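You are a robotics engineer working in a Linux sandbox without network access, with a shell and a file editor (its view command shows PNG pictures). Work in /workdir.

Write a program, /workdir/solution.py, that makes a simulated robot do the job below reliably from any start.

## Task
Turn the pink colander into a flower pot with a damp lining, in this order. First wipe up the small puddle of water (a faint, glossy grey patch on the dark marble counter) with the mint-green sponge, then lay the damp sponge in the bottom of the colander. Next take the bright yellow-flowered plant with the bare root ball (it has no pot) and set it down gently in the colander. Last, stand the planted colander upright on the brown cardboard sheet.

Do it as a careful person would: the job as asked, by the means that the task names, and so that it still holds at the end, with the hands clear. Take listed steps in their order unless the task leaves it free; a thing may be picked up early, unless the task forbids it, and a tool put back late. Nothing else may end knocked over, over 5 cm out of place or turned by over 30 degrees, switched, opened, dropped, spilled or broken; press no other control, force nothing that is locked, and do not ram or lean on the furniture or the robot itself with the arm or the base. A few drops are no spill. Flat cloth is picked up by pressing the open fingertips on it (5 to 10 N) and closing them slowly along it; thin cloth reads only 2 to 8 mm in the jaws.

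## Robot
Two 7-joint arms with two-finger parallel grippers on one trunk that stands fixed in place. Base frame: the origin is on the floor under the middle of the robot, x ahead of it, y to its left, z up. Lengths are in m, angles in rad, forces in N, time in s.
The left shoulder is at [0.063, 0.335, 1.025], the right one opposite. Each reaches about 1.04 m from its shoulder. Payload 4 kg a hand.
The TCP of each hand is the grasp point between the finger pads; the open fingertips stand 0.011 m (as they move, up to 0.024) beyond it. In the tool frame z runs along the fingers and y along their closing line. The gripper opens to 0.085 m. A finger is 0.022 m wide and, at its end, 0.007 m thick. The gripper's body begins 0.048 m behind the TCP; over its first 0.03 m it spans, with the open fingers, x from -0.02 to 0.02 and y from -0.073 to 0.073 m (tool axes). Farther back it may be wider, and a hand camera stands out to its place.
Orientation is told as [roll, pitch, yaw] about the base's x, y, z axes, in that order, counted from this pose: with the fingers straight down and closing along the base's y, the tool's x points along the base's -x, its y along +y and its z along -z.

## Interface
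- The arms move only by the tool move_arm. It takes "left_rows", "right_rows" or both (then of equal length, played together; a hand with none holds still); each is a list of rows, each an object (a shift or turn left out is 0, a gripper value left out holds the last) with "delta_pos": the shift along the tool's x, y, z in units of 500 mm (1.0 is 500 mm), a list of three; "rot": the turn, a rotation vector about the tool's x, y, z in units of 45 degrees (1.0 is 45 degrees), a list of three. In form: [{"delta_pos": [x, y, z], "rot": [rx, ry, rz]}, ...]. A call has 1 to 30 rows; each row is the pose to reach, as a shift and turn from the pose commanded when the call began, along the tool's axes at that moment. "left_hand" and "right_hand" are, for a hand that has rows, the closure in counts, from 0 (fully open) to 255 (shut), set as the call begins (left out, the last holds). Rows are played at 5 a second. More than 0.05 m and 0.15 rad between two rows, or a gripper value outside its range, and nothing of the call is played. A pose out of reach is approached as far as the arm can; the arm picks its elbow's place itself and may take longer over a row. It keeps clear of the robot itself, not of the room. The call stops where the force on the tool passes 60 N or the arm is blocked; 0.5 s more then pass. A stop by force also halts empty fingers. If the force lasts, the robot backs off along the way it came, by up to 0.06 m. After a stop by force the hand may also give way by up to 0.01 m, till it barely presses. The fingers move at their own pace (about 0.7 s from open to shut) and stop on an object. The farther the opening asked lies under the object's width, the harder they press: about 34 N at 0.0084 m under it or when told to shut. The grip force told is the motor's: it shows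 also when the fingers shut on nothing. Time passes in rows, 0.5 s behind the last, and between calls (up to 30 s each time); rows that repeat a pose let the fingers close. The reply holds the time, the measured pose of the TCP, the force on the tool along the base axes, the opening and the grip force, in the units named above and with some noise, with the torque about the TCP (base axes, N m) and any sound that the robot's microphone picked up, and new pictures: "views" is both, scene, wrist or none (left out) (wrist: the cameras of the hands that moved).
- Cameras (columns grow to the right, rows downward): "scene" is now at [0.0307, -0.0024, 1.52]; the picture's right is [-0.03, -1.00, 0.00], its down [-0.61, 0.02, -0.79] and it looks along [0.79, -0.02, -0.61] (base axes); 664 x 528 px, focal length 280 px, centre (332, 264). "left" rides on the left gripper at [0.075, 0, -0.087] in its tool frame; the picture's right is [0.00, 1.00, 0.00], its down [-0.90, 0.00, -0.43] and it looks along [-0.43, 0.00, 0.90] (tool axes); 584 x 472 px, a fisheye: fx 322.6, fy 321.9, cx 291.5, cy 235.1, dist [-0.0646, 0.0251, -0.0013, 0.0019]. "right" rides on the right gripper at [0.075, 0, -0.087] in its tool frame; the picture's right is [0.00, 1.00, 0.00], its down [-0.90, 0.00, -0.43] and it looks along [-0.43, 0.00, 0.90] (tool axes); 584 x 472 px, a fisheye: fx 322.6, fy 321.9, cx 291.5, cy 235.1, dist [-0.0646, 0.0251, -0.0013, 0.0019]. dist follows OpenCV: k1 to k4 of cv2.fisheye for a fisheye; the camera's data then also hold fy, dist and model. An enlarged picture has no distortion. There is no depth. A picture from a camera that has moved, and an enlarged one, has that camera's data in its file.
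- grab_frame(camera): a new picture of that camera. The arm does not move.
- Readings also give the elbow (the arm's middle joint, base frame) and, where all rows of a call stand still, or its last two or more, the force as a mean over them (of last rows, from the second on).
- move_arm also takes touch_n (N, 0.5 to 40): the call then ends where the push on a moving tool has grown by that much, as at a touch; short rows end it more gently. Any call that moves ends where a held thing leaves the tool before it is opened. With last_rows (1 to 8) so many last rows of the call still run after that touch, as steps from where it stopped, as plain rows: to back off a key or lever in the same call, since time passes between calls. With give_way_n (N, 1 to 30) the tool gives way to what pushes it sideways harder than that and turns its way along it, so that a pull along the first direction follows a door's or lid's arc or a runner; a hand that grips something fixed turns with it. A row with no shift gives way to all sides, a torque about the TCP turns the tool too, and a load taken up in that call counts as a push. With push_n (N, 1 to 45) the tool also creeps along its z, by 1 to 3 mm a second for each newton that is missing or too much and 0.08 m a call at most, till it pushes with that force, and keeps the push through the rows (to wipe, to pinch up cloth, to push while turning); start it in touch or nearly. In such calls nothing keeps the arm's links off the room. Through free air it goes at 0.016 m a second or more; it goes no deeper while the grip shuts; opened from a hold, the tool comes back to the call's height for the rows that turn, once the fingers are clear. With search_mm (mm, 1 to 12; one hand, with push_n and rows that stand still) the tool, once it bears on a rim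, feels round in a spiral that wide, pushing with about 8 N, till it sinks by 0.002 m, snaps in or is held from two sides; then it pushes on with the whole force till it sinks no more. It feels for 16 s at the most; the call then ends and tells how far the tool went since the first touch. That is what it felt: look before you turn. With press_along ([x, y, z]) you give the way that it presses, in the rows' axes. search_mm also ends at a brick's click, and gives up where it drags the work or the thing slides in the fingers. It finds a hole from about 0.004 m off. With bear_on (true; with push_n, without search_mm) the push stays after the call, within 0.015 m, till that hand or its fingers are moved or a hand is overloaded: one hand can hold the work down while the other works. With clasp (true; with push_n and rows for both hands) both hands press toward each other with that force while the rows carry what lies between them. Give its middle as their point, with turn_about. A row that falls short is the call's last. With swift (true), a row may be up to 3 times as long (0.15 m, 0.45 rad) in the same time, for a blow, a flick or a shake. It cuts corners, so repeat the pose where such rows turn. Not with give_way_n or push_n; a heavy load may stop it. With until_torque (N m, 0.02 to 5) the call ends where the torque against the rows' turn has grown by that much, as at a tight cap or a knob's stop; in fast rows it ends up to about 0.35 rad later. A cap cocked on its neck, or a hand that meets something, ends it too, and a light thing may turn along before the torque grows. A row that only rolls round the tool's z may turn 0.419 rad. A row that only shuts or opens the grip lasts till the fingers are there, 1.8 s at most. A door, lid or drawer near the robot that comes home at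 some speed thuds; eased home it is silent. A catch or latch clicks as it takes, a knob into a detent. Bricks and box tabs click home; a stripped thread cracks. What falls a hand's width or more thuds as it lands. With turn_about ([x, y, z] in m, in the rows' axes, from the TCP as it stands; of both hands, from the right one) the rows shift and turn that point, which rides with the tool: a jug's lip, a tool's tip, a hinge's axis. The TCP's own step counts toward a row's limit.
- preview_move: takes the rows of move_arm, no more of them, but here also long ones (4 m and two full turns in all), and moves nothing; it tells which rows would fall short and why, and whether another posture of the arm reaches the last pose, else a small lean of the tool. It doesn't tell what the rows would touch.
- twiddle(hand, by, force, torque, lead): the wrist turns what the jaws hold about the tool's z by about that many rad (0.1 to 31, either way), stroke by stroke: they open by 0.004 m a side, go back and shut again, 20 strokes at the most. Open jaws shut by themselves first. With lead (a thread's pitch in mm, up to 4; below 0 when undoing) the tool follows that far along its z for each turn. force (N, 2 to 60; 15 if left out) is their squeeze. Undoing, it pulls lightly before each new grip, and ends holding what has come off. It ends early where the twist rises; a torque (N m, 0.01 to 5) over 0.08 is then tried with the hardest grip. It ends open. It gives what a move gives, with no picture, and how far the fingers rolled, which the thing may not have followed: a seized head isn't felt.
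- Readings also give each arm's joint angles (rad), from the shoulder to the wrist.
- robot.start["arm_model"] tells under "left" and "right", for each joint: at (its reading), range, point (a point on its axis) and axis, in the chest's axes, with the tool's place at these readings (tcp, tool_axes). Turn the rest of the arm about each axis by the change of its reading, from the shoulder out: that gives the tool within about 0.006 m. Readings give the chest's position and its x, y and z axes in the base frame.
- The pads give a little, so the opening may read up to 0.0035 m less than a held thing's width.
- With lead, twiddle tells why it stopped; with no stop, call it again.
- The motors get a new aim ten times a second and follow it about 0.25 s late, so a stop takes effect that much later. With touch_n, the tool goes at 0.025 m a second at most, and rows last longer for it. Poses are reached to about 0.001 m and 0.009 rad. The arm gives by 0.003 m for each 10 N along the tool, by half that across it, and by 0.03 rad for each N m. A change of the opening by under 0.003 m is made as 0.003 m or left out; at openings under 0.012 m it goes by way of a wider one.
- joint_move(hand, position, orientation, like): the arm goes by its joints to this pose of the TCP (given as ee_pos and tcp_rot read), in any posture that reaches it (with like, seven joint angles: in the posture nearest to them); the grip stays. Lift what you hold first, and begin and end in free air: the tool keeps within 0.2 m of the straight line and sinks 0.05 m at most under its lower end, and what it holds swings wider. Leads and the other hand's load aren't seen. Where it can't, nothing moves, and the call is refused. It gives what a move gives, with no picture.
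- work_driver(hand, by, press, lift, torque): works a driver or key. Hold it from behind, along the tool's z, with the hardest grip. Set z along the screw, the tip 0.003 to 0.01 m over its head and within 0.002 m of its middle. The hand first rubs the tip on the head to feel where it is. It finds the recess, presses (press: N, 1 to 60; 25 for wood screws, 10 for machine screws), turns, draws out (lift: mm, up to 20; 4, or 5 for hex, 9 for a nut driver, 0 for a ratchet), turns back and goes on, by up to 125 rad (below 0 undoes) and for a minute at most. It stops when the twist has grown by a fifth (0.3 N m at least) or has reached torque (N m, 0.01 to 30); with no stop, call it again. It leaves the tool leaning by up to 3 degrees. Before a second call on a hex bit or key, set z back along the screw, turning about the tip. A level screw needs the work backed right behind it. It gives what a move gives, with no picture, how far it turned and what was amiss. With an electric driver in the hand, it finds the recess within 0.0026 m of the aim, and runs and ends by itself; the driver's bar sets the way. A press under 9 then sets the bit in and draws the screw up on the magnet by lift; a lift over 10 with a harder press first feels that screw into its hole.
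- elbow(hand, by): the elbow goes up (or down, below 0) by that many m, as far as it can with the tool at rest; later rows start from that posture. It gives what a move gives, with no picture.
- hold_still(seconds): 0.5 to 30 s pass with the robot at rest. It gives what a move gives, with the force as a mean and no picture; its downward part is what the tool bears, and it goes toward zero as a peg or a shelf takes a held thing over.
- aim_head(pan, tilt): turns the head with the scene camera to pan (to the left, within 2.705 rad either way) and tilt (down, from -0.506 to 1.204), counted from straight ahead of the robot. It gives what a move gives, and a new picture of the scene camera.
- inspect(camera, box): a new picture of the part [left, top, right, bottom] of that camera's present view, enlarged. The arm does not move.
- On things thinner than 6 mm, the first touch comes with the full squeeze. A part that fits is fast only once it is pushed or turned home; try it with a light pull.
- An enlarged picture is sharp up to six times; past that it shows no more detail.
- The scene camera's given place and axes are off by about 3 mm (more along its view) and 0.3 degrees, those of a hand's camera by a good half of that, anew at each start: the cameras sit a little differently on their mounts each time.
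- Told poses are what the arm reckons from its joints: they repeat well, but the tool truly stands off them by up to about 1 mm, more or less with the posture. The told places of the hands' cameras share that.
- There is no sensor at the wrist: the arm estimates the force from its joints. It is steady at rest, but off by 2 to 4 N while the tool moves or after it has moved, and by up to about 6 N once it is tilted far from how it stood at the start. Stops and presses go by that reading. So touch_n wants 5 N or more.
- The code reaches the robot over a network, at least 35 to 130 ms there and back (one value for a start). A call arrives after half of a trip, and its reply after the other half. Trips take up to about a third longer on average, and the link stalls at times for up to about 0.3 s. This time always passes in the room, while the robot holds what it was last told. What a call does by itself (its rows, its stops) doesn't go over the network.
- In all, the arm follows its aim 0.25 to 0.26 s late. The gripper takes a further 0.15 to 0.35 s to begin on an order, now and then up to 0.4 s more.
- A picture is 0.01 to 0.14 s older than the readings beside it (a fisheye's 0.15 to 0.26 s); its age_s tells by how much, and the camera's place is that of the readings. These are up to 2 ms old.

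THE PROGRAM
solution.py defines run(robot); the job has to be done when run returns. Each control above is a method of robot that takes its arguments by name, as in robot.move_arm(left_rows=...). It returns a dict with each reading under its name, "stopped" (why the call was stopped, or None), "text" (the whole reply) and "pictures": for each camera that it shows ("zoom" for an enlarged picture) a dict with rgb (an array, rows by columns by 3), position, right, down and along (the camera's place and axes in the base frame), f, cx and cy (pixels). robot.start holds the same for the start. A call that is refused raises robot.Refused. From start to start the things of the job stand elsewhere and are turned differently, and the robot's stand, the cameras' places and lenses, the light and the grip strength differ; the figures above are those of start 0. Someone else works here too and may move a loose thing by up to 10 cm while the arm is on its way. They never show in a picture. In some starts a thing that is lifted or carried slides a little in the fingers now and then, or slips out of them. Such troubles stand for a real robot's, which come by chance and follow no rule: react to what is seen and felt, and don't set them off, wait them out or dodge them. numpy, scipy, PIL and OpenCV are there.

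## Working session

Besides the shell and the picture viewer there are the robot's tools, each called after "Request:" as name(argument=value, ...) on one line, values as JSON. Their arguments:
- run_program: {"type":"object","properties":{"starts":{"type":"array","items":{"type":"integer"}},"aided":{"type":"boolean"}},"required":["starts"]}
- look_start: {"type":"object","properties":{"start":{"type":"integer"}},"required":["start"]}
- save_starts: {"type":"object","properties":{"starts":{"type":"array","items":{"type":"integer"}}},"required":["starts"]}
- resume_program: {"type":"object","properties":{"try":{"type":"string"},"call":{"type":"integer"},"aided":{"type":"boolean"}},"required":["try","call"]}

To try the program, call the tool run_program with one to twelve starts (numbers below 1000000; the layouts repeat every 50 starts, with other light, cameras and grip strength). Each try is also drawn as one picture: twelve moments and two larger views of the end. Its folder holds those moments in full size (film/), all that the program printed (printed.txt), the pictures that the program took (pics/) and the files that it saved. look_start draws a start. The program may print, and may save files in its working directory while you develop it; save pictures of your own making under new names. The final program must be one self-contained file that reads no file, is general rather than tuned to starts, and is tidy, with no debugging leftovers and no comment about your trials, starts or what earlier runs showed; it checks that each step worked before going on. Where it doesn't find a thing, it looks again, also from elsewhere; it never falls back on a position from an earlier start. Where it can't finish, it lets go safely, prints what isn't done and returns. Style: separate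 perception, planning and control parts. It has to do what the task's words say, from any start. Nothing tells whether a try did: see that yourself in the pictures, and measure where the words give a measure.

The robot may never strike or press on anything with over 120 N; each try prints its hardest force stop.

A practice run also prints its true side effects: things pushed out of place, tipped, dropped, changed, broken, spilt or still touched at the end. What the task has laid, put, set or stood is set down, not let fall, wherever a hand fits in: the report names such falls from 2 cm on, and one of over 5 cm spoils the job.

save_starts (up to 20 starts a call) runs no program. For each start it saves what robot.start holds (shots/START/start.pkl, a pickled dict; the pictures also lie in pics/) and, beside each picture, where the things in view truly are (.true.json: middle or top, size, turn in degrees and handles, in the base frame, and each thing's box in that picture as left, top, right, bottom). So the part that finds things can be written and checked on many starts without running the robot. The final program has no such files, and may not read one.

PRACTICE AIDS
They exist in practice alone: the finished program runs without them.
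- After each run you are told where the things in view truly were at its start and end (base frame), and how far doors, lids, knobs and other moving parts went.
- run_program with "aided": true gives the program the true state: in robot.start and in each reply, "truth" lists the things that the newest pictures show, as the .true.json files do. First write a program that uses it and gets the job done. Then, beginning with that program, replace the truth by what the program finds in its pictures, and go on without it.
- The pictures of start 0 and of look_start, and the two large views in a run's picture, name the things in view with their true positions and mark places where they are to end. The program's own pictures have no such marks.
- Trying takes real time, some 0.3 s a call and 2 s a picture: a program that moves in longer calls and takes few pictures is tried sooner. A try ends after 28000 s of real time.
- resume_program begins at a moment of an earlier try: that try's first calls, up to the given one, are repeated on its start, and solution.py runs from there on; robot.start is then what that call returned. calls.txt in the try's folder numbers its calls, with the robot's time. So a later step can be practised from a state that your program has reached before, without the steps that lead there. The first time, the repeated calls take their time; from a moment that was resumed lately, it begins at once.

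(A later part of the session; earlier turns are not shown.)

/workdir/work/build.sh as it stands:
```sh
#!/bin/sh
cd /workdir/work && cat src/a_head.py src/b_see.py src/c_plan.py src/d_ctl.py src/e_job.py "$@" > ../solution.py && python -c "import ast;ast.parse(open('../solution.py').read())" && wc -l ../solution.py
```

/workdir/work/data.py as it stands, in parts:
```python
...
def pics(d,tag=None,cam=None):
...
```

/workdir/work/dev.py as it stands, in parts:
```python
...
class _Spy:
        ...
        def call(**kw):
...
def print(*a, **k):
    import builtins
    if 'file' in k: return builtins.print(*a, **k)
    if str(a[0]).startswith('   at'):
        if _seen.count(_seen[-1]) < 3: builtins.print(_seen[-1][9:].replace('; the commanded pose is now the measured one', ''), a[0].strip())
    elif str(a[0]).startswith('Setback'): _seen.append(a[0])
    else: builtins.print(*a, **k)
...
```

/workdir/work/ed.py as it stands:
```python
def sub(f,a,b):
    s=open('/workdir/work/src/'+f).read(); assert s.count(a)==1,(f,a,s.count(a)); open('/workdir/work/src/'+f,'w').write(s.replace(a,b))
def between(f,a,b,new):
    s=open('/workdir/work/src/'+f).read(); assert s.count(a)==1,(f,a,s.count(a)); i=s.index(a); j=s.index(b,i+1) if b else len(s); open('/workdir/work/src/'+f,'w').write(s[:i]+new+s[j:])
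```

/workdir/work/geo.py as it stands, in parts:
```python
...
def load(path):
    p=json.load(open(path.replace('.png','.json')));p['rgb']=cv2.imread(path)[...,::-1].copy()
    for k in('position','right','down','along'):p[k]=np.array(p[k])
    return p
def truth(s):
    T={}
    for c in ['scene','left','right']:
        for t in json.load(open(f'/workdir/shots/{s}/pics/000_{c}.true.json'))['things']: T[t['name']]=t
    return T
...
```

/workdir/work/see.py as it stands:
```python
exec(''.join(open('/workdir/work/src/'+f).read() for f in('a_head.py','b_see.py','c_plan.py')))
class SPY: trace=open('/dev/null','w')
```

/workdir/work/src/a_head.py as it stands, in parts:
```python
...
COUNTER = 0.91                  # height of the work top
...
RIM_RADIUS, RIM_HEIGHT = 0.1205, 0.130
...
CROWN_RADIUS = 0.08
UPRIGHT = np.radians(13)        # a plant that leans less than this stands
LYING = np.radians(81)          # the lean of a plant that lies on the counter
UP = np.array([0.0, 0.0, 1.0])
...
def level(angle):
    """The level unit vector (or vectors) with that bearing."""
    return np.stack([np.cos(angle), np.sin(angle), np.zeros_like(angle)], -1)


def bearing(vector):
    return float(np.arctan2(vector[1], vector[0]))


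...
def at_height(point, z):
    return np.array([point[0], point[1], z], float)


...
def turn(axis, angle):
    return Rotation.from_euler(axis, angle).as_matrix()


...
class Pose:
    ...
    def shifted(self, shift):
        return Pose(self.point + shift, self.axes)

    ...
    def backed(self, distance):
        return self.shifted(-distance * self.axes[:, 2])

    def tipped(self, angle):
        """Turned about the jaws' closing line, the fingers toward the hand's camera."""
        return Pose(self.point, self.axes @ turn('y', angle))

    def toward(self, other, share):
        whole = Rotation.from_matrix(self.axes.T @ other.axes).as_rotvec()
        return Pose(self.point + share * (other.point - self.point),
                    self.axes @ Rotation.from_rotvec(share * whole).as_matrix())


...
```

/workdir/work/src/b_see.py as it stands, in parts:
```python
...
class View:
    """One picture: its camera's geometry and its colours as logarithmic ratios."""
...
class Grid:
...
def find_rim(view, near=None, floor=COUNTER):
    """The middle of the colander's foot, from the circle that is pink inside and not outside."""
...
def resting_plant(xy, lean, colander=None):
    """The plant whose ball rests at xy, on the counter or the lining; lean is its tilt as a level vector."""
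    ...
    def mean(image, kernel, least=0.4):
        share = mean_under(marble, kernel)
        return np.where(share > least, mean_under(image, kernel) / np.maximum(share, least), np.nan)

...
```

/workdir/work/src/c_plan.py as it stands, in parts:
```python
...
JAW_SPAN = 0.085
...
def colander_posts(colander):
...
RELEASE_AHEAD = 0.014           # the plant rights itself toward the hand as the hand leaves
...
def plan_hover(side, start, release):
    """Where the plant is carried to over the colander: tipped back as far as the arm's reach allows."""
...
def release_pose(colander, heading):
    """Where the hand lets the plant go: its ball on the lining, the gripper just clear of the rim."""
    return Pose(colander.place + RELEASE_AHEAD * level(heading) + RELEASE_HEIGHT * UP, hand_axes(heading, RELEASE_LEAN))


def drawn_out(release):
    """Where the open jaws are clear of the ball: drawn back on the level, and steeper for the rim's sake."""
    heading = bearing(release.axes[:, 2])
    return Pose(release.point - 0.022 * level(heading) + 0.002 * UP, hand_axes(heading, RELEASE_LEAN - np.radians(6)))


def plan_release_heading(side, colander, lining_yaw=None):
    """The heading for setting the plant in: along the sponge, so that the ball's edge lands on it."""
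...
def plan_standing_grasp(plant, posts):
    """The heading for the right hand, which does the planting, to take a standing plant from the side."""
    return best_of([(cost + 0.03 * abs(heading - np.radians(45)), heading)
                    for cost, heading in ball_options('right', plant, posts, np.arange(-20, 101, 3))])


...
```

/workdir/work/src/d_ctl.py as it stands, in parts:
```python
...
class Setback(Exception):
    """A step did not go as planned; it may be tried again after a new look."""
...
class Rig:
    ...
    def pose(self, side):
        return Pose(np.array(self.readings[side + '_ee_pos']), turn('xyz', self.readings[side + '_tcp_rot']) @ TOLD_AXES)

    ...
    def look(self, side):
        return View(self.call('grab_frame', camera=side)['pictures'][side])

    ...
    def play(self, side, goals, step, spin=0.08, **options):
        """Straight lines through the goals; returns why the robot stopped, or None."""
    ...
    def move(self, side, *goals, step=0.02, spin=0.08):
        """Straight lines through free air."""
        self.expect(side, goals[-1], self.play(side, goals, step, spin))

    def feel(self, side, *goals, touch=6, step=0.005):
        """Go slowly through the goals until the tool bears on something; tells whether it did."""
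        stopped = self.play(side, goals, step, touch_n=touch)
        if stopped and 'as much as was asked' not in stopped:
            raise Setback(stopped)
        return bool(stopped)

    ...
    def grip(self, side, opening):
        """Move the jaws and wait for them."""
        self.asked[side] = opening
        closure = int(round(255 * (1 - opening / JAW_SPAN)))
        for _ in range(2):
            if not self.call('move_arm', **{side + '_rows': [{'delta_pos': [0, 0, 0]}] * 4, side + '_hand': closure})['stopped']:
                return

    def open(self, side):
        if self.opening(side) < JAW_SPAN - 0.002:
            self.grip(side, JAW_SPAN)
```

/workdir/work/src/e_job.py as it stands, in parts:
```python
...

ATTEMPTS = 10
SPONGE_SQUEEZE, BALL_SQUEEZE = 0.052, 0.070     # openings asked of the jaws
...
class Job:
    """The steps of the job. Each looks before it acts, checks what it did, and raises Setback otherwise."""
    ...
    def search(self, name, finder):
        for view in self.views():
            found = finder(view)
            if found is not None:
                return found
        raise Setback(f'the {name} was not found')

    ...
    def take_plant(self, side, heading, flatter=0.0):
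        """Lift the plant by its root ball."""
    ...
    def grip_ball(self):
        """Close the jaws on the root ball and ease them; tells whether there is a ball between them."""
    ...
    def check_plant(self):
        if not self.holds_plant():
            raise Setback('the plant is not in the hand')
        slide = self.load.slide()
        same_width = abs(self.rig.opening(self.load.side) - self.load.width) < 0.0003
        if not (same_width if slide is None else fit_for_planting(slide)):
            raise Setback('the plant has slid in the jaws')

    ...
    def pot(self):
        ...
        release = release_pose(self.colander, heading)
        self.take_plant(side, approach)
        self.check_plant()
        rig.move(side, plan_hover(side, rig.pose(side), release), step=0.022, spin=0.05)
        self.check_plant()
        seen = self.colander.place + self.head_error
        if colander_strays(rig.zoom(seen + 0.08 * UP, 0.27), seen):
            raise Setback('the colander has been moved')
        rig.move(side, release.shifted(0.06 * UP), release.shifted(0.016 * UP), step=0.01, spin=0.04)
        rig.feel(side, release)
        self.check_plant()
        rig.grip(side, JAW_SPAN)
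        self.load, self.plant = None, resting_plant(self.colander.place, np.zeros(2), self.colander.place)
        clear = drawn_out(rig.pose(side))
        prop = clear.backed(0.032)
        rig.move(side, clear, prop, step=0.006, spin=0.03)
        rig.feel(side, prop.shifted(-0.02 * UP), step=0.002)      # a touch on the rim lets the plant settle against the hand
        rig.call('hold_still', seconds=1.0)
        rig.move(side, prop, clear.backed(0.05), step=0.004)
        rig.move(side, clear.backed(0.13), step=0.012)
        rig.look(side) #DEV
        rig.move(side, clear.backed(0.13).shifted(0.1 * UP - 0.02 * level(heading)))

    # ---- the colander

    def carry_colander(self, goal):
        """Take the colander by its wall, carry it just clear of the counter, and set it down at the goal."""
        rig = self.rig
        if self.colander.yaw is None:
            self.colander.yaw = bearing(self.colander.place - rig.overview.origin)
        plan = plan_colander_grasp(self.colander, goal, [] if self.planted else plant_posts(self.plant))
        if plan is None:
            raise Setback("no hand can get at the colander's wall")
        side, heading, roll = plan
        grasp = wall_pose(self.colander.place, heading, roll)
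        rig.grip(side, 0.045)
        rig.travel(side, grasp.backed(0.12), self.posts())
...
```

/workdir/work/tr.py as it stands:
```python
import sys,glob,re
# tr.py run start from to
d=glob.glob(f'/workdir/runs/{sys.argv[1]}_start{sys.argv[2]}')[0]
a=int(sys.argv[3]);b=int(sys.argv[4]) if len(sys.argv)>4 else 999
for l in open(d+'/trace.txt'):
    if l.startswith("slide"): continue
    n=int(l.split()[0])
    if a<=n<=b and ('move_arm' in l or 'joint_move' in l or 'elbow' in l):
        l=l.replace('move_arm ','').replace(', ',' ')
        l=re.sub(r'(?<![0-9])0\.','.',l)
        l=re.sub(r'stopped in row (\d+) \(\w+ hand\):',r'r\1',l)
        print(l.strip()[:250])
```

```bash
cd /workdir/work; cat > t29.py <<'E'
import sys,glob,re,numpy as np
def vec(s): return np.array([float(x) for x in re.findall(r'-?\d+\.?\d*(?:e-?\d+)?',s)])
rows=[]
for q in sys.argv[1].split(','):
  for d in sorted(glob.glob(f'/workdir/runs/{q}*')):
    L=open(d+'/trace.txt').read().split('\n')
    for i,l in enumerate(L):
        if ' pot hold_still' not in l: continue
        M=[x for x in L[:i] if ' pot move_arm' in x][-5:]; A=[x for x in L[i:] if ' pot move_arm' in x][:3]
        def P(x):
            m=re.search(r' r (\[.*?\]) F (\[.*?\]) w (\S+).*co(\[.*?\]) (\S+) t\d+ ye(\[.*?\]) (\S+) t(\d+)',x)
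            return dict(p=vec(m[1]),w=float(m[3]),co=vec(m[4]),ye=vec(m[6]),yaw=float(m[7]),t=int(m[8]),stop='STOP' in x)
        pre,dn,op,dr,pr=map(P,M); end=P(A[-1])
        h=(op['p']-dr['p'])[:2]; h/=np.linalg.norm(h); n=np.array([-h[1],h[0]])
        est=[x for x in L[i:] if x.startswith('slide plant')]
        v=vec(est[0]) if est else np.zeros(5)
        if len(v)==6: v=v[1:]
        f=lambda a:f'{a@h*1e3:5.1f},{a@n*1e3:5.1f}'
        print(f"{d[14:]:12} h{np.degrees(np.arctan2(h[1],h[0])):3.0f} tcp {f((op['p']-dn['co'])[:2])} z{(op['p'][2]-.91)*1e3:.0f}{'*' if dn['stop'] else ' '} w{dn['w']*1e3:.1f}>{op['w']*1e3:.1f}>{dr['w']*1e3:.1f} drop{(dn['ye'][2]-op['ye'][2])*1e3:3.0f} t{dn['t']:2}>{op['t']:2}>{dr['t']:2}>{pr['t']:2}>{end['t']:2} col {f((end['co']-pre['co'])[:2])} crown {f((end['ye']-end['co']-dn['ye']+dn['co'])[:2])} ball {f(v[1:3]-end['co'][:2])} lean {f(v[3:5]*.0573)}")
E
python t29.py 045,046,050
```

```text
045_start0   h 52 tcp  15.9,  1.7 z110  w81.2>85.2>85.2 drop  3 t13>11> 5> 5> 5 col  -2.2, -0.4 crown -35.7, -6.4 ball   4.4,  0.9 lean  -5.9, -4.6
045_start1   h 55 tcp  13.8, -0.1 z110  w81.3>85.1>85.1 drop  2 t14> 9> 4> 4> 4 col  -4.2,  0.8 crown -35.7, -6.5 ball   7.0, -1.3 lean  -2.1, -5.7
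045_start13  h 59 tcp  14.1,  0.3 z110  w80.8>85.3>85.3 drop  6 t16>18> 9> 8> 5 col  -9.4,  0.2 crown -35.7, -8.4 ball   0.2, -2.2 lean  -1.5, -6.1
045_start14  h 55 tcp  14.9,  3.8 z110* w80.8>85.1>85.1 drop  4 t13>11> 5> 5> 5 col  -5.6,  1.0 crown -35.1, -7.4 ball   2.5,  1.7 lean  -5.9, -5.6
045_start15  h 61 tcp  17.3,  3.4 z110  w81.3>85.1>85.1 drop  3 t12> 9> 5> 5> 7 col  -2.7,  0.8 crown -34.9,-11.2 ball   6.3, -1.1 lean  -3.7, -7.9
045_start16  h 63 tcp  13.7,  1.4 z109  w80.9>85.2>85.2 drop  7 t13>14> 3> 3> 1 col -10.3,  0.3 crown -28.6, -1.2 ball  -0.5,  0.9 lean   0.2, -1.9
045_start2   h 67 tcp  14.9, -0.5 z110  w80.8>85.3>85.3 drop  5 t13>14> 2> 2> 2 col  -4.8,  1.2 crown -32.2,  1.7 ball   6.5,  2.7 lean   0.4,  4.6
045_start4   h 55 tcp  13.7,  0.4 z110  w81.6>85.1>85.1 drop  5 t13>12> 1> 1> 1 col  -4.2,  0.8 crown -31.1, -0.8 ball   4.7, -1.6 lean   0.5, -0.9
045_start5   h 50 tcp  13.1,  0.7 z110  w80.4>85.2>85.2 drop  4 t15>17>11>11> 3 col  -9.9,  0.8 crown -38.4, -1.0 ball   5.8,  0.9 lean  -3.3,  0.5
045_start6   h 53 tcp  14.0,  1.4 z110* w80.6>85.1>85.1 drop  6 t16>17>12>12> 3 col  -6.2,  1.6 crown -36.8, -7.7 ball   0.2,  1.4 lean  -1.2, -3.4
045_start8   h 61 tcp  15.6, -1.0 z110  w81.3>85.1>85.1 drop  5 t14>16>11>10> 3 col  -4.0, -1.0 crown -34.2,  6.4 ball   1.7,  3.2 lean  -1.5,  1.7
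045_start9   h 57 tcp  18.0,  4.2 z110  w81.3>85.3>85.3 drop  4 t13>14> 6> 6> 5 col  -0.8, -0.5 crown -34.8, -6.9 ball   7.3,  7.1 lean  -2.3, -4.5
046_start17  h 54 tcp  16.4,  1.5 z110  w81.2>85.1>85.1 drop  3 t12>10> 4> 5> 5 col  -1.4,  0.2 crown -35.4, -2.1 ball   4.1,  2.9 lean  -6.0, -2.1
046_start18  h 55 tcp  18.4,  3.5 z110  w80.6>85.3>85.3 drop  3 t12> 9> 2> 2> 6 col  -1.4,  0.3 crown -37.4, -0.4 ball   7.5,  1.5 lean  -4.6, -2.4
046_start19  h 68 tcp  13.3,  3.3 z113* w82.1>85.2>85.2 drop  7 t13> 9> 3> 3> 3 col  -3.2, -0.2 crown -24.7, -5.6 ball   5.6,  2.2 lean   3.9, -4.7
046_start20  h 55 tcp  15.3,  3.9 z110  w80.4>85.2>85.2 drop  5 t15>16> 7> 8> 6 col  -3.3,  1.3 crown -37.6, -8.9 ball   5.0, -0.2 lean  -2.7, -3.4
046_start21  h 55 tcp  15.4, -1.3 z111  w81.1>85.0>85.0 drop  6 t13>14> 9> 8> 4 col  -5.3, -1.2 crown -29.8,  6.2 ball  -2.2, 31.3 lean  -2.5, -3.8
046_start22  h 56 tcp  17.4,  0.8 z110  w81.5>85.1>85.1 drop  1 t12> 9> 6> 6> 5 col  -2.2, -0.3 crown -31.0, -7.7 ball  10.0, -0.5 lean  -2.5, -5.3
046_start23  h 61 tcp  15.9,  1.6 z109  w80.8>85.3>85.3 drop  6 t13>14> 7> 7> 2 col  -5.8,  0.2 crown -33.1,  0.0 ball   4.4,  2.4 lean  -5.0,  3.5
046_start24  h 55 tcp  15.0, -0.2 z110  w81.6>85.3>85.3 drop  5 t14>15> 2> 2> 3 col  -8.6,  0.1 crown -31.8,  7.0 ball   3.8,  1.5 lean  -1.1,  2.4
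046_start25  h 70 tcp  14.8,  0.9 z110  w80.8>85.1>85.1 drop  3 t12> 9> 4> 4> 4 col  -5.7,  1.1 crown -32.8, -3.6 ball   0.3, -0.9 lean  -0.4, -2.3
046_start27  h 58 tcp  15.9, -1.6 z110  w80.8>85.1>85.1 drop  5 t14>16>11> 9> 5 col  -3.6,  0.1 crown -33.8, 10.6 ball   3.2,  4.4 lean  -3.4,  5.5
046_start28  h 55 tcp  14.1, -0.6 z111  w81.1>85.2>85.2 drop  5 t13>14>12>11>11 col  -5.0,  0.2 crown  -6.4,  0.4 ball  10.8,  0.2 lean   8.7,  0.8
050_start10  h 58 tcp  13.9,  1.8 z110  w81.1>85.0>85.0 drop  5 t13>14>11> 9> 3 col  -6.4,  0.8 crown -29.4, -7.6 ball   1.6, -2.5 lean  -2.9, -3.4
050_start11  h 55 tcp  14.8,  1.0 z112* w80.6>85.1>85.1 drop  7 t13>13> 1> 1> 2 col -10.0,  0.4 crown -30.8,  0.5 ball   9.0,  6.3 lean   0.0,  0.0
050_start12  h 64 tcp  14.8,  0.7 z110  w81.3>85.3>85.3 drop  5 t13>13> 3> 3> 3 col  -5.4, -0.4 crown -31.8, -3.2 ball   1.8, -1.4 lean  -1.2, -2.1
050_start14  h 55 tcp  14.7,  3.7 z110  w80.0>85.1>85.1 drop  6 t10>10>10>11>10 col  -7.8,  0.6 crown -22.4,-13.4 ball   4.4,  0.7 lean   2.5, -9.1
050_start14  h 54 tcp  15.4,  3.6 z110* w79.2>85.1>85.1 drop  9 t14>14> 6> 6> 6 col  -6.2,  1.7 crown -35.4,-10.7 ball   1.6,  1.2 lean  -3.1, -6.5
050_start17  h 56 tcp  16.7,  2.1 z110  w81.2>85.1>85.1 drop  3 t12>10> 5> 5> 6 col  -2.8,  0.5 crown -34.9, -2.0 ball   6.1,  1.7 lean  -7.4, -1.6
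050_start20  h 55 tcp  16.0,  4.5 z110  w81.1>85.2>85.2 drop  3 t12> 8> 7> 7> 7 col  -2.8,  0.5 crown -34.9,-11.3 ball   5.5,  2.7 lean  -4.1, -6.8
050_start21  h 56 tcp  14.3, -0.8 z109  w80.7>85.0>85.0 drop  5 t13>15>10>10>10 col  -9.1, -2.6 crown -25.6, 12.9 ball   6.1,  5.3 lean   4.8,  9.1
050_start25  h 80 tcp  14.3,  0.3 z110  w80.1>85.1>85.1 drop  9 t10> 5> 1> 1> 4 col  -6.1, -0.1 crown -30.6,  0.5 ball   4.1, -0.3 lean  -0.3,  0.2
050_start26  h 63 tcp  12.1,  0.5 z115* w81.3>85.7>85.7 drop  9 t12> 9>19>18>59 col   0.0,  0.0 crown  27.6, 11.8 ball  -7.2,  9.8 lean  57.4,  3.4
050_start26  h 64 tcp  13.2,  0.8 z111* w81.6>85.3>85.3 drop  5 t13> 7> 2> 2> 2 col  -6.7,  0.1 crown -30.9, -0.4 ball   6.2, -1.4 lean  -2.7,  2.4
050_start29  h 76 tcp  13.3,  2.4 z111  w81.3>85.1>85.1 drop  6 t13>12> 4> 4> 4 col  -7.5,  1.2 crown -28.9, -8.2 ball   6.6,  2.7 lean  -1.2, -5.8
050_start3   h 61 tcp  17.3,  2.6 z111  w81.6>85.2>85.2 drop  2 t12>11> 7> 7> 6 col  -1.4,  0.4 crown -36.8, -8.0 ball   5.6,  4.3 lean  -3.9, -6.5
050_start7   h 61 tcp  11.1,  0.6 z113* w81.5>85.1>85.1 drop  7 t13> 8> 0> 0> 0 col  -4.5, -0.2 crown -27.3, -0.4 ball   0.5, -0.9 lean   3.0, -2.6
```

```bash
cd /workdir/work; python tr.py 050 14 172 182 | cut -c1-210; echo; python tr.py 050 21 104 114 | cut -c1-210; echo;  python tr.py 050 26 214 268 | cut -c1-210|grep -v survey | grep -v locate; echo; python tr.py 050 11 156 162 | cut -c1-210
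```

```text
172 368.1 stand.carry_colander joint_move l [.331 -.0604 1.1178] F [-.8 .7 -3.2] w .0451 g .1 q [1.2 .2 -.0 1.5 .4 1.3 .5] | co[.482 -.085 .976] 84.0 t0 ye[.496 -.097 1.079] 173.0 t10
174 370.5 stand.carry_colander l [.3585 -.0636 1.0638] F [-1.9 -1.0 -.4] w .0451 g .1 q [1.1 .3 .0 1.6 .4 1.1 .5] | co[.482 -.085 .976] 84.0 t0 ye[.496 -.097 1.079] 173.0 t10
175 374.2 stand.carry_colander l [.3812 -.0674 1.0076] F [-1.3 .2 -3.5] w .0451 g .0 q [1.1 .3 .1 1.6 .4 .9 .5] | co[.482 -.085 .976] 84.0 t0 ye[.496 -.097 1.079] 173.0 t10
176 376.4 stand.carry_colander l [.3805 -.068 1.0077] F [-1.6 -2.1 -3.2] w .0045 g 32.5 q [1.1 .3 .0 1.6 .4 .9 .5] | co[.483 -.081 .977] 86.0 t1 ye[.494 -.091 1.081] 176.0 t8
177 378.4 stand.carry_colander l [.381 -.0668 1.0258] F [.3 .9 -8.0] w .0045 g 32.8 q [1.1 .3 .0 1.6 .4 1.0 .5] | co[.484 -.079 .996] 87.0 t2 ye[.494 -.088 1.1] 177.0 t7
178 385.8 stand.carry_colander l [.7176 .1524 1.0293] F [-.4 .7 -7.8] w .0051 g 33.0 q [.3 .6 .0 1.1 .0 1.0 1.5] | co[.819 .133 .997] 83.0 t1 ye[.889 .085 1.077] -163.0 t41
179 387.1 stand.carry_colander l [.7425 .1688 1.0265] F [-2.5 -.7 -7.2] w .0051 g 33.5 q [.2 .7 -.0 1.0 .0 1.1 1.6] | co[.843 .149 .994] 83.0 t1 ye[.914 .1 1.072] -163.0 t42
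181 389.1 stand.carry_colander.set_colander_down l [.742 .1685 1.0119] F [-1.0 .1 -2.7] w .0045 g 32.8 q [.2 .7 -.0 1.0 .0 1.0 1.6] | co[.843 .149 .981] 83.0 t1 ye[.912 .099 1.061] -163.0 t41
182 392.7 stand.carry_colander.set_colander_down l [.7403 .1688 1.0105] F [-1.0 .5 -1.2] w .04 g .0 q [.2 .7 -.0 1.0 .0 1.0 1.6] | co[.842 .148 .98] 83.0 t0 ye[.912 .098 1.058] -162.0 t42

104 207.8 stand.carry_colander joint_move l [.3522 .0939 1.1183] F [-1.2 .2 2.3] w .0452 g .1 q [.7 -.1 .0 1.8 .1 1.1 1.4] | co[.473 .008 .976] 13.0 t0 ye[.452 .017 1.079] 106.0 t10
106 210.1 stand.carry_colander l [.3705 .0788 1.0631] F [-2.0 .8 1.3] w .0452 g .0 q [.7 -.0 .0 1.9 .0 .9 1.4] | co[.473 .008 .976] 13.0 t0 ye[.454 .014 1.079] 106.0 t8
107 213.8 stand.carry_colander l [.3903 .0654 1.0082] F [-.7 1.6 .6] w .0452 g .0 q [.7 .1 .0 2.0 .1 .7 1.4] | co[.473 .008 .976] 13.0 t0 ye[.452 .017 1.079] 106.0 t10
108 216.0 stand.carry_colander l [.3901 .0655 1.0077] F [-.7 3.9 1.6] w .0035 g 24.3 q [.7 .1 .0 2.0 .0 .7 1.5] | co[.473 .005 .977] 11.0 t0 ye[.449 .016 1.079] 104.0 t11
109 218.0 stand.carry_colander l [.3902 .0647 1.0261] F [-1.1 1.0 -6.3] w .0035 g 24.4 q [.7 .0 .0 2.0 .1 .7 1.4] | co[.473 .003 .998] 11.0 t2 ye[.447 .015 1.099] 103.0 t12
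110 225.4 stand.carry_colander l [.7738 .0408 1.0276] F [-.3 .8 -5.8] w .0035 g 24.5 q [.4 .9 .1 .5 -.1 1.3 1.6] | co[.868 -.001 .998] 23.0 t1 ye[.841 .005 1.1] 116.0 t12
112 227.3 stand.carry_colander.set_colander_down l [.7738 .0409 1.0105] F [-.8 1.5 -4.0] w .0035 g 24.1 q [.4 .9 .1 .6 -.1 1.2 1.6] | co[.868 -.001 .981] 23.0 t1 ye[.835 .008 1.082] 116.0 t15
113 230.1 stand.carry_colander.set_colander_down l [.7735 .0408 1.0105] F [-.2 1.7 1.8] w .0402 g .0 q [.4 .9 .1 .6 -.1 1.2 1.6] | co[.869 -.001 .98] 23.0 t0 ye[.845 .004 1.082] 117.0 t10
114 232.6 stand.carry_colander.set_colander_down l [.7445 .0522 1.0836] F [-1.5 1.9 .8] w .0402 g .0 q [.4 .8 .1 .6 -.1 1.3 1.6] | co[.869 -.001 .98] 23.0 t0 ye[.846 .004 1.082] 117.0 t10

214 448.3 raise_plant.take_plant joint_move r [.456 -.4558 1.2256] F [-.4 2.0 1.1] w .0853 g .0 q [-.4 .1 -.0 1.3 -.1 1.5 .4] | co[.455 -.087 .976] 27.0 t0 ye[.457 -.022 1.044] 32.0 t59
215 450.9 raise_plant.take_plant joint_move r [.4344 -.1088 1.1691] F [1.6 .3 .7] w .0853 g .1 q [.4 .2 -.0 1.3 -.1 1.5 .7] | co[.455 -.087 .976] 27.0 t0 ye[.457 -.022 1.044] 32.0 t59
217 453.3 raise_plant.take_plant r [.4344 -.1063 1.0736] F [1.0 .4 2.9] w .0853 g .0 q [.4 .2 -.1 1.6 -.1 1.2 .8] | co[.455 -.087 .976] 27.0 t0 ye[.457 -.022 1.044] 32.0 t59
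219 454.3 raise_plant.take_plant r [.4357 -.1073 1.0705] F [.9 1.6 3.9] w .0853 g .0 q [.4 .2 -.1 1.6 -.1 1.2 .8] | co[.455 -.087 .976] 27.0 t0 ye[.457 -.022 1.044] 32.0 t59
220 458.3 raise_plant.take_plant r [.4447 -.0858 1.0128] F [2.1 2.0 1.6] w .0853 g .0 q [.4 .3 -.1 1.7 -.1 1.0 .8] | co[.455 -.087 .976] 27.0 t0 ye[.459 -.017 1.045] 35.0 t59
221 460.1 raise_plant.take_plant.grip_ball r [.4452 -.0858 1.0136] F [2.5 2.3 3.0] w .0796 g 18.6 q [.4 .3 -.1 1.7 -.1 1.0 .8] | co[.455 -.087 .976] 27.0 t0 ye[.459 -.017 1.044] 35.0 t58
222 461.4 raise_plant.take_plant.grip_ball r [.4451 -.0858 1.0135] F [2.1 2.1 3.1] w .0796 g 18.1 q [.4 .3 -.1 1.7 -.1 1.0 .8] | co[.455 -.087 .976] 27.0 t0 ye[.459 -.017 1.044] 35.0 t58
224 462.8 raise_plant.take_plant r [.4439 -.0862 1.0249] F [-.6 3.2 -2.7] w .0796 g 18.8 q [.4 .3 -.1 1.7 -.1 1.1 .7] | co[.455 -.087 .976] 27.0 t0 ye[.459 -.014 1.049] 29.0 t65
225 465.4 raise_plant.take_plant r [.4461 -.0868 1.1434] F [1.1 2.3 -.4] w .0796 g 19.1 q [.4 .2 -.1 1.3 -.1 1.4 .7] | co[.454 -.089 .976] 27.0 t0 ye[.461 -.014 1.123] -63.0 t106
226 466.8 raise_plant joint_move r [.4617 -.0294 1.2051] F [.7 1.0 -.9] w .0796 g 18.7 q [.4 .1 -.1 1.3 -.2 1.2 .7] | co[.454 -.089 .976] 27.0 t0 ye[.479 .045 1.202] -24.0 t90
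227 473.5 raise_plant joint_move r [.5774 .258 1.1296] F [2.0 3.9 -.9] w .0796 g 19.3 q [1.1 .7 .0 1.6 -.7 -.8 .5] | co[.454 -.089 .976] 27.0 t0 ye[.604 .29 1.195] 9.0 t30
228 475.6 raise_plant.put_plant_down r [.5769 .259 1.0431] F [1.5 5.0 -1.2] w .0796 g 18.9 q [1.1 .8 .0 1.7 -.6 -1.0 .4] | co[.454 -.089 .976] 27.0 t0 ye[.603 .291 1.109] 9.0 t30
230 478.6 raise_plant.put_plant_down.put_down r [.5774 .2582 .993] F [1.1 2.7 .9] w .0796 g 19.3 q [1.0 .8 -.0 1.6 -.8 -.7 .5] | co[.454 -.089 .976] 27.0 t0 ye[.616 .296 1.048] 6.0 t43
231 481.6 raise_plant.put_plant_down.put_down r [.578 .2592 .9509] F [-.9 1.5 4.5] w .0775 g 19.5 q [1.0 .9 -.0 1.6 -.7 -.8 .4] | co[.454 -.089 .976] 27.0 t0 ye[.613 .296 1.015] 6.0 t39
232 484.2 raise_plant.put_plant_down.put_down r [.5781 .2592 .9507] F [.7 2.6 .1] w .0853 g .1 q [1.0 .9 -.0 1.6 -.7 -.8 .4] | co[.454 -.089 .976] 27.0 t0 ye[.656 .342 .955] -29.0 t81
233 490.5 raise_plant.put_plant_down.put_down r [.4797 .2018 1.0193] F [-1.4 3.7 2.1] w .0853 g .0 q [1.2 .6 -.0 1.9 -1.0 -.8 .6] | co[.454 -.089 .976] 27.0 t0 ye[.656 .342 .955] -29.0 t81
247 526.4 raise_plant.take_plant joint_move l [.4076 .5374 1.3421] F [-.8 .1 .0] w .0853 g .0 q [-.8 -.0 -.2 1.0 -.0 1.7 -.3] | co[.454 -.089 .976] 27.0 t0 ye[.656 .342 .955] -29.0 t81
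248 529.2 raise_plant.take_plant joint_move l [.6095 .2874 1.1011] F [-.7 2.3 1.3] w .0853 g .0 q [.1 .6 -.0 .8 -.0 1.8 -.6] | co[.454 -.089 .976] 27.0 t0 ye[.656 .342 .955] -29.0 t81
250 531.5 raise_plant.take_plant l [.6034 .2865 1.0162] F [-1.2 2.3 1.6] w .0853 g .1 q [.1 .6 -.0 1.1 -.0 1.5 -.7] | co[.454 -.089 .976] 27.0 t0 ye[.656 .342 .955] -29.0 t81
252 532.5 raise_plant.take_plant l [.6043 .2843 1.0151] F [-1.1 1.8 .6] w .0853 g .0 q [.1 .6 -.0 1.1 -.0 1.5 -.7] | co[.454 -.089 .976] 27.0 t0 ye[.656 .342 .955] -29.0 t81
253 536.3 raise_plant.take_plant l [.6118 .2907 .9528] F [-1.5 1.7 .4] w .0853 g .0 q [.1 .7 -.0 1.2 -.0 1.3 -.7] | co[.454 -.089 .976] 27.0 t0 ye[.656 .342 .955] -29.0 t81
254 538.0 raise_plant.take_plant.grip_ball l [.6119 .2911 .9532] F [-1.3 2.1 1.6] w .083 g 21.9 q [.0 .7 -.0 1.2 -.0 1.3 -.7] | co[.454 -.089 .976] 27.0 t0 ye[.656 .342 .955] -29.0 t81
255 539.4 raise_plant.take_plant.grip_ball l [.6119 .2911 .9532] F [-1.4 2.4 1.6] w .083 g 21.9 q [.1 .7 -.0 1.2 -.0 1.3 -.7] | co[.454 -.089 .976] 27.0 t0 ye[.656 .342 .955] -29.0 t81
257 540.7 raise_plant.take_plant l [.6119 .2906 .9654] F [-.8 1.9 -3.4] w .083 g 21.9 q [.0 .7 -.0 1.2 -.0 1.3 -.7] | co[.454 -.089 .976] 27.0 t0 ye[.656 .341 .967] -29.0 t81
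258 543.2 raise_plant.take_plant l [.6123 .2908 1.0824] F [-.3 1.5 -2.5] w .083 g 21.5 q [.1 .6 .0 .8 -.0 1.7 -.7] | co[.454 -.089 .976] 27.0 t0 ye[.657 .342 1.084] -29.0 t81
259 548.4 raise_plant joint_move l [.7648 .0641 1.0788] F [-.1 1.6 -2.0] w .083 g 22.1 q [.3 .5 -.0 1.5 -.6 .1 -.1] | co[.454 -.089 .976] 27.0 t0 ye[.803 .11 1.11] -30.0 t49
260 554.0 raise_plant joint_move l [.5776 .3384 1.1301] F [4.4 2.6 -1.4] w .083 g 22.5 q [.6 .4 .0 2.2 -1.3 -1.4 .5] | co[.454 -.089 .976] 27.0 t0 ye[.567 .348 1.196] 21.0 t9
261 555.9 raise_plant.put_plant_down l [.5782 .3382 1.0431] F [2.0 2.9 1.1] w .083 g 21.9 q [.6 .7 .0 2.2 -1.3 -1.4 .3] | co[.454 -.089 .976] 27.0 t0 ye[.568 .348 1.109] 21.0 t9
263 559.2 raise_plant.put_plant_down.put_down l [.5776 .3381 .9928] F [1.7 1.2 -.7] w .083 g 21.5 q [.6 .7 .0 2.2 -1.3 -1.4 .2] | co[.454 -.089 .976] 27.0 t0 ye[.573 .353 1.058] 21.0 t2
264 562.0 raise_plant.put_plant_down.put_down l [.5783 .3378 .9568] F [1.3 1.7 2.6] w .083 g 20.9 q [.6 .8 -.0 2.2 -1.3 -1.4 .1] | co[.454 -.089 .976] 27.0 t0 ye[.575 .354 1.023] 22.0 t0 STOP r11 the force on t
265 563.4 raise_plant.put_plant_down.put_down l [.5771 .3376 .9568] F [1.6 2.0 2.7] w .0853 g .0 q [.6 .8 -.0 2.2 -1.3 -1.4 .1] | co[.454 -.089 .976] 27.0 t0 ye[.574 .354 1.023] 22.0 t0
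266 569.8 raise_plant.put_plant_down.put_down l [.4913 .2653 1.0242] F [1.4 2.5 .5] w .0853 g .0 q [.7 .4 -.2 2.2 -1.7 -1.3 .5] | co[.454 -.089 .976] 27.0 t0 ye[.574 .354 1.023] 22.0 t0

157 326.0 pot r [.4257 .0764 1.1304] F [-3.1 -.3 -3.0] w .0787 g 17.9 q [.6 .2 -.1 2.4 .3 -.9 -.2] | co[.418 .064 .976] 90.0 t0 ye[.406 .074 1.205] 65.0 t11
160 332.8 pot r [.4249 .0765 1.036] F [-2.3 -1.0 -.6] w .0774 g 1.3 q [.7 .2 -.1 2.2 .6 -.3 -.4] | co[.418 .065 .976] 90.0 t0 ye[.452 .169 1.061] 50.0 t55 STOP r20 the held thing left the tool; the commanded po
161 334.3 retreat.holds_plant.grip_ball r [.4244 .0762 1.0362] F [-2.6 -1.0 .8] w .071 g .9 q [.6 .2 -.1 2.2 .6 -.3 -.4] | co[.419 .066 .976] 89.0 t0 ye[.456 .167 1.062] 51.0 t54
162 336.1 retreat.holds_plant.grip_ball r [.4252 .0761 1.0364] F [-.7 .2 -.1] w .0851 g .1 q [.6 .2 -.1 2.2 .6 -.3 -.4] | co[.419 .066 .976] 89.0 t0 ye[.456 .167 1.062] 49.0 t54
```

```bash
cd /workdir/work; cat > t30.py <<'E'
from data import *
from see import *
R=[]
for d in sorted(glob.glob('/workdir/runs/04[56]*')+glob.glob('/workdir/runs/050*')):
  for p in pics(d):
    if p['tag']=='line.locate_colander':
        t=p['truth']['colander']; pl=find_rim(View(p),at_height(t['centre'],COUNTER))
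        e=(pl-t['centre'])[:2]*1e3; y=np.radians(t['yaw'])
        hb=bearing(np.array(p['down'])*-1)
        R.append((*e,y,hb)); print(d[14:],p['cam'],t['yaw'],e.round(1),(e@turn('z',y)[:2,:2]).round(1),(e@turn('z',hb)[:2,:2]).round(1))
R=np.array(R); E=R[:,0]+1j*R[:,1]
for name,cols in (('yaw',[np.exp(1j*R[:,2])]),('cam',[np.exp(1j*R[:,3])]),('base',[np.ones(len(R))]),('all',[np.exp(1j*R[:,2]),np.exp(1j*R[:,3])])):
    A=np.array(cols).T; c=np.linalg.lstsq(A,E,rcond=None)[0]; print(name,c.round(2),np.sqrt(np.mean(abs(E-A@c)**2)).round(2))
print(np.sqrt(np.mean(abs(E)**2)))
E
python t30.py | tail -25
```

```text
046_start24 right 20.0 [0.1 0.6] [0.3 0.5] [0.5 0.3]
046_start25 right 94.0 [-0.9 -0. ] [0.  0.9] [-0.3  0.8]
046_start26 right 26.0 [-1.  -1.7] [-1.7 -1.1] [-2.   0.2]
046_start27 right 77.0 [1.6 0.2] [ 0.6 -1.5] [ 1.1 -1.2]
046_start28 right -179.0 [0.1 0.2] [-0.1 -0.2] [0.2 0. ]
050_start10 right 77.0 [-1.1  0.3] [0.1 1.1] [-0.3  1.1]
050_start11 right 91.0 [-0.2  2.2] [2.2 0.2] [1.7 1.5]
050_start11 right 89.0 [-0.4  2.2] [2.2 0.4] [1.6 1.6]
050_start12 right 77.0 [0.  0.5] [0.5 0.1] [0.5 0.2]
050_start14 right 85.0 [-2.5  2.7] [2.4 2.7] [0.8 3.5]
050_start14 right 73.0 [-2.5  2.8] [1.9 3.2] [0.8 3.7]
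050_start17 right 166.0 [-0.3  3.4] [ 1.1 -3.2] [2.6 2.1]
050_start20 right 170.0 [-2.4  4. ] [ 3.1 -3.5] [1.8 4.3]
050_start21 right 15.0 [1.3 0.1] [ 1.3 -0.2] [ 0.8 -1. ]
050_start25 right 94.0 [-0.7 -0.3] [-0.3  0.7] [-0.5  0.6]
050_start26 right 26.0 [-1.3 -1.1] [-1.6 -0.4] [-1.5  0.7]
050_start26 right 27.0 [-1.6 -1. ] [-1.9 -0.1] [-1.6  1. ]
050_start29 right -75.0 [-2.1  0.2] [-0.7 -1.9] [-0.3  2. ]
050_start3 right -88.0 [-0.7  3.9] [-3.9 -0.6] [3.  2.5]
050_start7 right 79.0 [-2.  -1.8] [-2.2  1.7] [-2.6  0.8]
yaw [0.3+0.05j] 2.8
cam [0.64+1.53j] 2.29
base [-0.91+1.32j] 2.32
all [0.04-0.4j  0.6 +1.65j] 2.25
2.821314909466232
```

```bash
cd /workdir/work; cat > t31.py <<'E'
import glob,json,numpy as np
for d in sorted(glob.glob('/workdir/runs/0[2345]*')):
    f=glob.glob(d+'/piclog.json')
    if not f: continue
    L=json.load(open(f[0])); last={}
    for e in L:
        for n,t in e['truth'].items():
            c=np.array(t.get('centre',t.get('top',[0,0,0])))
            if n in last and np.linalg.norm(c-last[n][0])>0.02:
                step=e['tag'].split('.')[0]; ps=last[n][1].split('.')[0]
                mine={'mint sponge':('wipe','line','stand','fetch'),'colander':('stand','fetch'),'yellow kalanchoe':('pot','stand','fetch','raise_plant','retreat')}.get(n,())
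                if n in('mint sponge','colander','yellow kalanchoe','spray card') and step not in mine and ps not in mine: print(d[14:],n,last[n],c,e['tag'],e.get('n'))
            last[n]=(c,e['tag'])
E
python t31.py | grep -v "^04[4789]" | cut -c1-220 | head -30
```

```text
023_start0 mint sponge (array([ 0.536, -0.149,  0.963]), 'pot') [ 0.48  -0.274  0.964] pot 76
023_start0 colander (array([ 0.539, -0.148,  0.976]), 'pot') [ 0.496 -0.288  0.976] pot 76
023_start4 yellow kalanchoe (array([ 0.237, -0.464,  0.872]), 'survey.search.views') [ 0.215 -0.459  0.67 ] survey 72
026_start1 yellow kalanchoe (array([ 0.581, -0.053,  1.086]), '') [ 0.528 -0.147  1.07 ]  18
043_start0 mint sponge (array([ 0.536, -0.151,  0.958]), 'pot') [ 0.587 -0.153  0.96 ] survey.search.views 145
043_start0 colander (array([ 0.539, -0.148,  0.976]), 'pot') [ 0.589 -0.138  0.976] survey.search.views 145
043_start2 mint sponge (array([ 0.441, -0.061,  0.957]), 'pot') [ 0.406 -0.069  0.974] survey.search.views 182
043_start2 mint sponge (array([ 0.408, -0.055,  0.974]), 'raise_plant.take_plant') [ 0.429 -0.05   0.969] survey.search.views 233
043_start5 mint sponge (array([ 0.557, -0.184,  0.957]), 'pot') [ 0.599 -0.458  0.959] survey.search.views 152
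043_start5 colander (array([ 0.557, -0.184,  0.976]), 'pot') [ 0.583 -0.464  0.976] survey.search.views 152
043_start6 mint sponge (array([ 0.533, -0.007,  0.964]), 'pot') [0.427 0.357 0.047] survey.search.views 83
043_start6 colander (array([ 0.535, -0.007,  0.978]), 'pot') [ 0.33  -0.212  0.09 ] survey.search.views 83
```

```bash
cd /workdir/work; cat > /tmp/e.py <<'E'
from ed import *
sub('a_head.py','UPRIGHT = np.radians(13) ','UPRIGHT = np.radians(18) ')
sub('e_job.py','ATTEMPTS = 10','ATTEMPTS = 15')
sub('c_plan.py','def drawn_out(','''def over_rim(release, lack):
    """The release pose made steeper, for a gripper that meets the rim that much too early."""
    return release.tipped(-np.clip(lack, 0, 0.007) / (RIM_RADIUS + RELEASE_AHEAD))


def drawn_out(''')
between('e_job.py',"        rig.move(side, release.shifted(0.06 * UP), release","    # ---- the colander",'''        rig.move(side, release.shifted(0.06 * UP), release.shifted(0.016 * UP), step=0.01, spin=0.04)
        if rig.feel(side, release):
            rig.feel(side, over_rim(release, rig.pose(side).point[2] - release.point[2]), step=0.002)
        if rig.pose(side).point[2] > release.point[2] + 0.004:
            raise Setback('the plant cannot be lowered onto the lining')
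        self.check_plant()
        self.leave_plant()

    def leave_plant(self):
        """Open the jaws and draw them out of the colander, so slowly that the plant rights itself against the hand."""
        rig, side = self.rig, self.load.side
        clear = drawn_out(rig.pose(side))
        prop = clear.backed(0.032)
        load, self.load = self.load, None
        self.plant = resting_plant(self.colander.place, np.zeros(2), self.colander.place)
        rig.grip(side, JAW_SPAN)
        rig.move(side, clear, prop, step=0.006, spin=0.03)
        rig.feel(side, prop.shifted(-0.02 * UP), step=0.002)      # a touch on the rim steadies the colander
        rig.call('hold_still', seconds=1.0)
        rig.move(side, prop, clear.backed(0.05), step=0.004)
        if load.slide() is not None:
            self.load = load
            if self.grip_ball():
                raise Setback('the root ball has stuck in the jaws')
        rig.move(side, clear.backed(0.13), step=0.012)
        rig.move(side, clear.backed(0.13).shifted(0.1 * UP - 0.02 * level(bearing(clear.axes[:, 2]))))

''')
sub('e_job.py','      # a touch on the rim steadies the colander','      # a touch on the rim lets the plant settle')
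E
PYTHONPATH=. python /tmp/e.py; cat x7.py; cat > x10.py <<'E'

# harness: drop the plant once or twice from the carry, at a random place and lean
_pot = Job.pot
_rng = None
def _drop_pot(self):
    global _rng
    if _rng is None:
        _rng = np.random.default_rng(int(1e4 * abs(self.colander.place[0] + self.plant.ball[1])) + 1)
        self.drops = 0
    if self.drops >= 2:
        return _pot(self)
    self.drops += 1
    rig, side = self.rig, 'right'
    approach = plan_standing_grasp(self.plant, colander_posts(self.colander))
    heading = plan_release_heading(side, self.colander, self.lining_yaw)
    release = release_pose(self.colander, heading)
    self.take_plant(side, approach)
    start = rig.pose(side)
    goal = start.toward(plan_hover(side, start, release), _rng.uniform(0, 1))
    rig.move(side, goal, step=0.022, spin=0.05)
    lean = _rng.choice([-50, -40, -30])
    rig.play(side, [goal.tipped(np.radians(lean))], 0.02, 0.08)
    rig.call('move_arm', right_rows=[{'delta_pos': [0, 0, -0.02 * k]} for k in (0, 0, 0, 0, 0, 1, 2, 3, 4)], right_hand=0)
    rig.asked[side] = JAW_SPAN
    rig.look(side)
    print('dropped at', goal.point.round(2), lean, SPY.truth['yellow kalanchoe']['centre'], SPY.truth['yellow kalanchoe']['tilt'])
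    raise Setback('harness drop')
_drop_pot.__code__ = _drop_pot.__code__.replace(co_name='pot')
Job.pot = _drop_pot
E
./build.sh dev.py x10.py
```

```text
_init = Job.__init__
def _preset(self, robot):
    _init(self, robot)
    self.dry = self.lined = True
    self.rig.look_round()
    T = SPY.truth
    self.bench = at_height(T['colander']['centre'], COUNTER)
    C = np.array(T['mint sponge']['corners']) if 'mint sponge' in T else None
    self.lining_yaw = np.radians(55)
    if C is not None:
        self.lining_yaw = bearing(max([C[1] - C[0], C[2] - C[1]], key=np.linalg.norm))
    self.head_error = find_rim(self.rig.zoom(self.bench + 0.1 * UP, 0.18), self.bench) - self.bench
Job.__init__ = _preset
1656 ../solution.py
```

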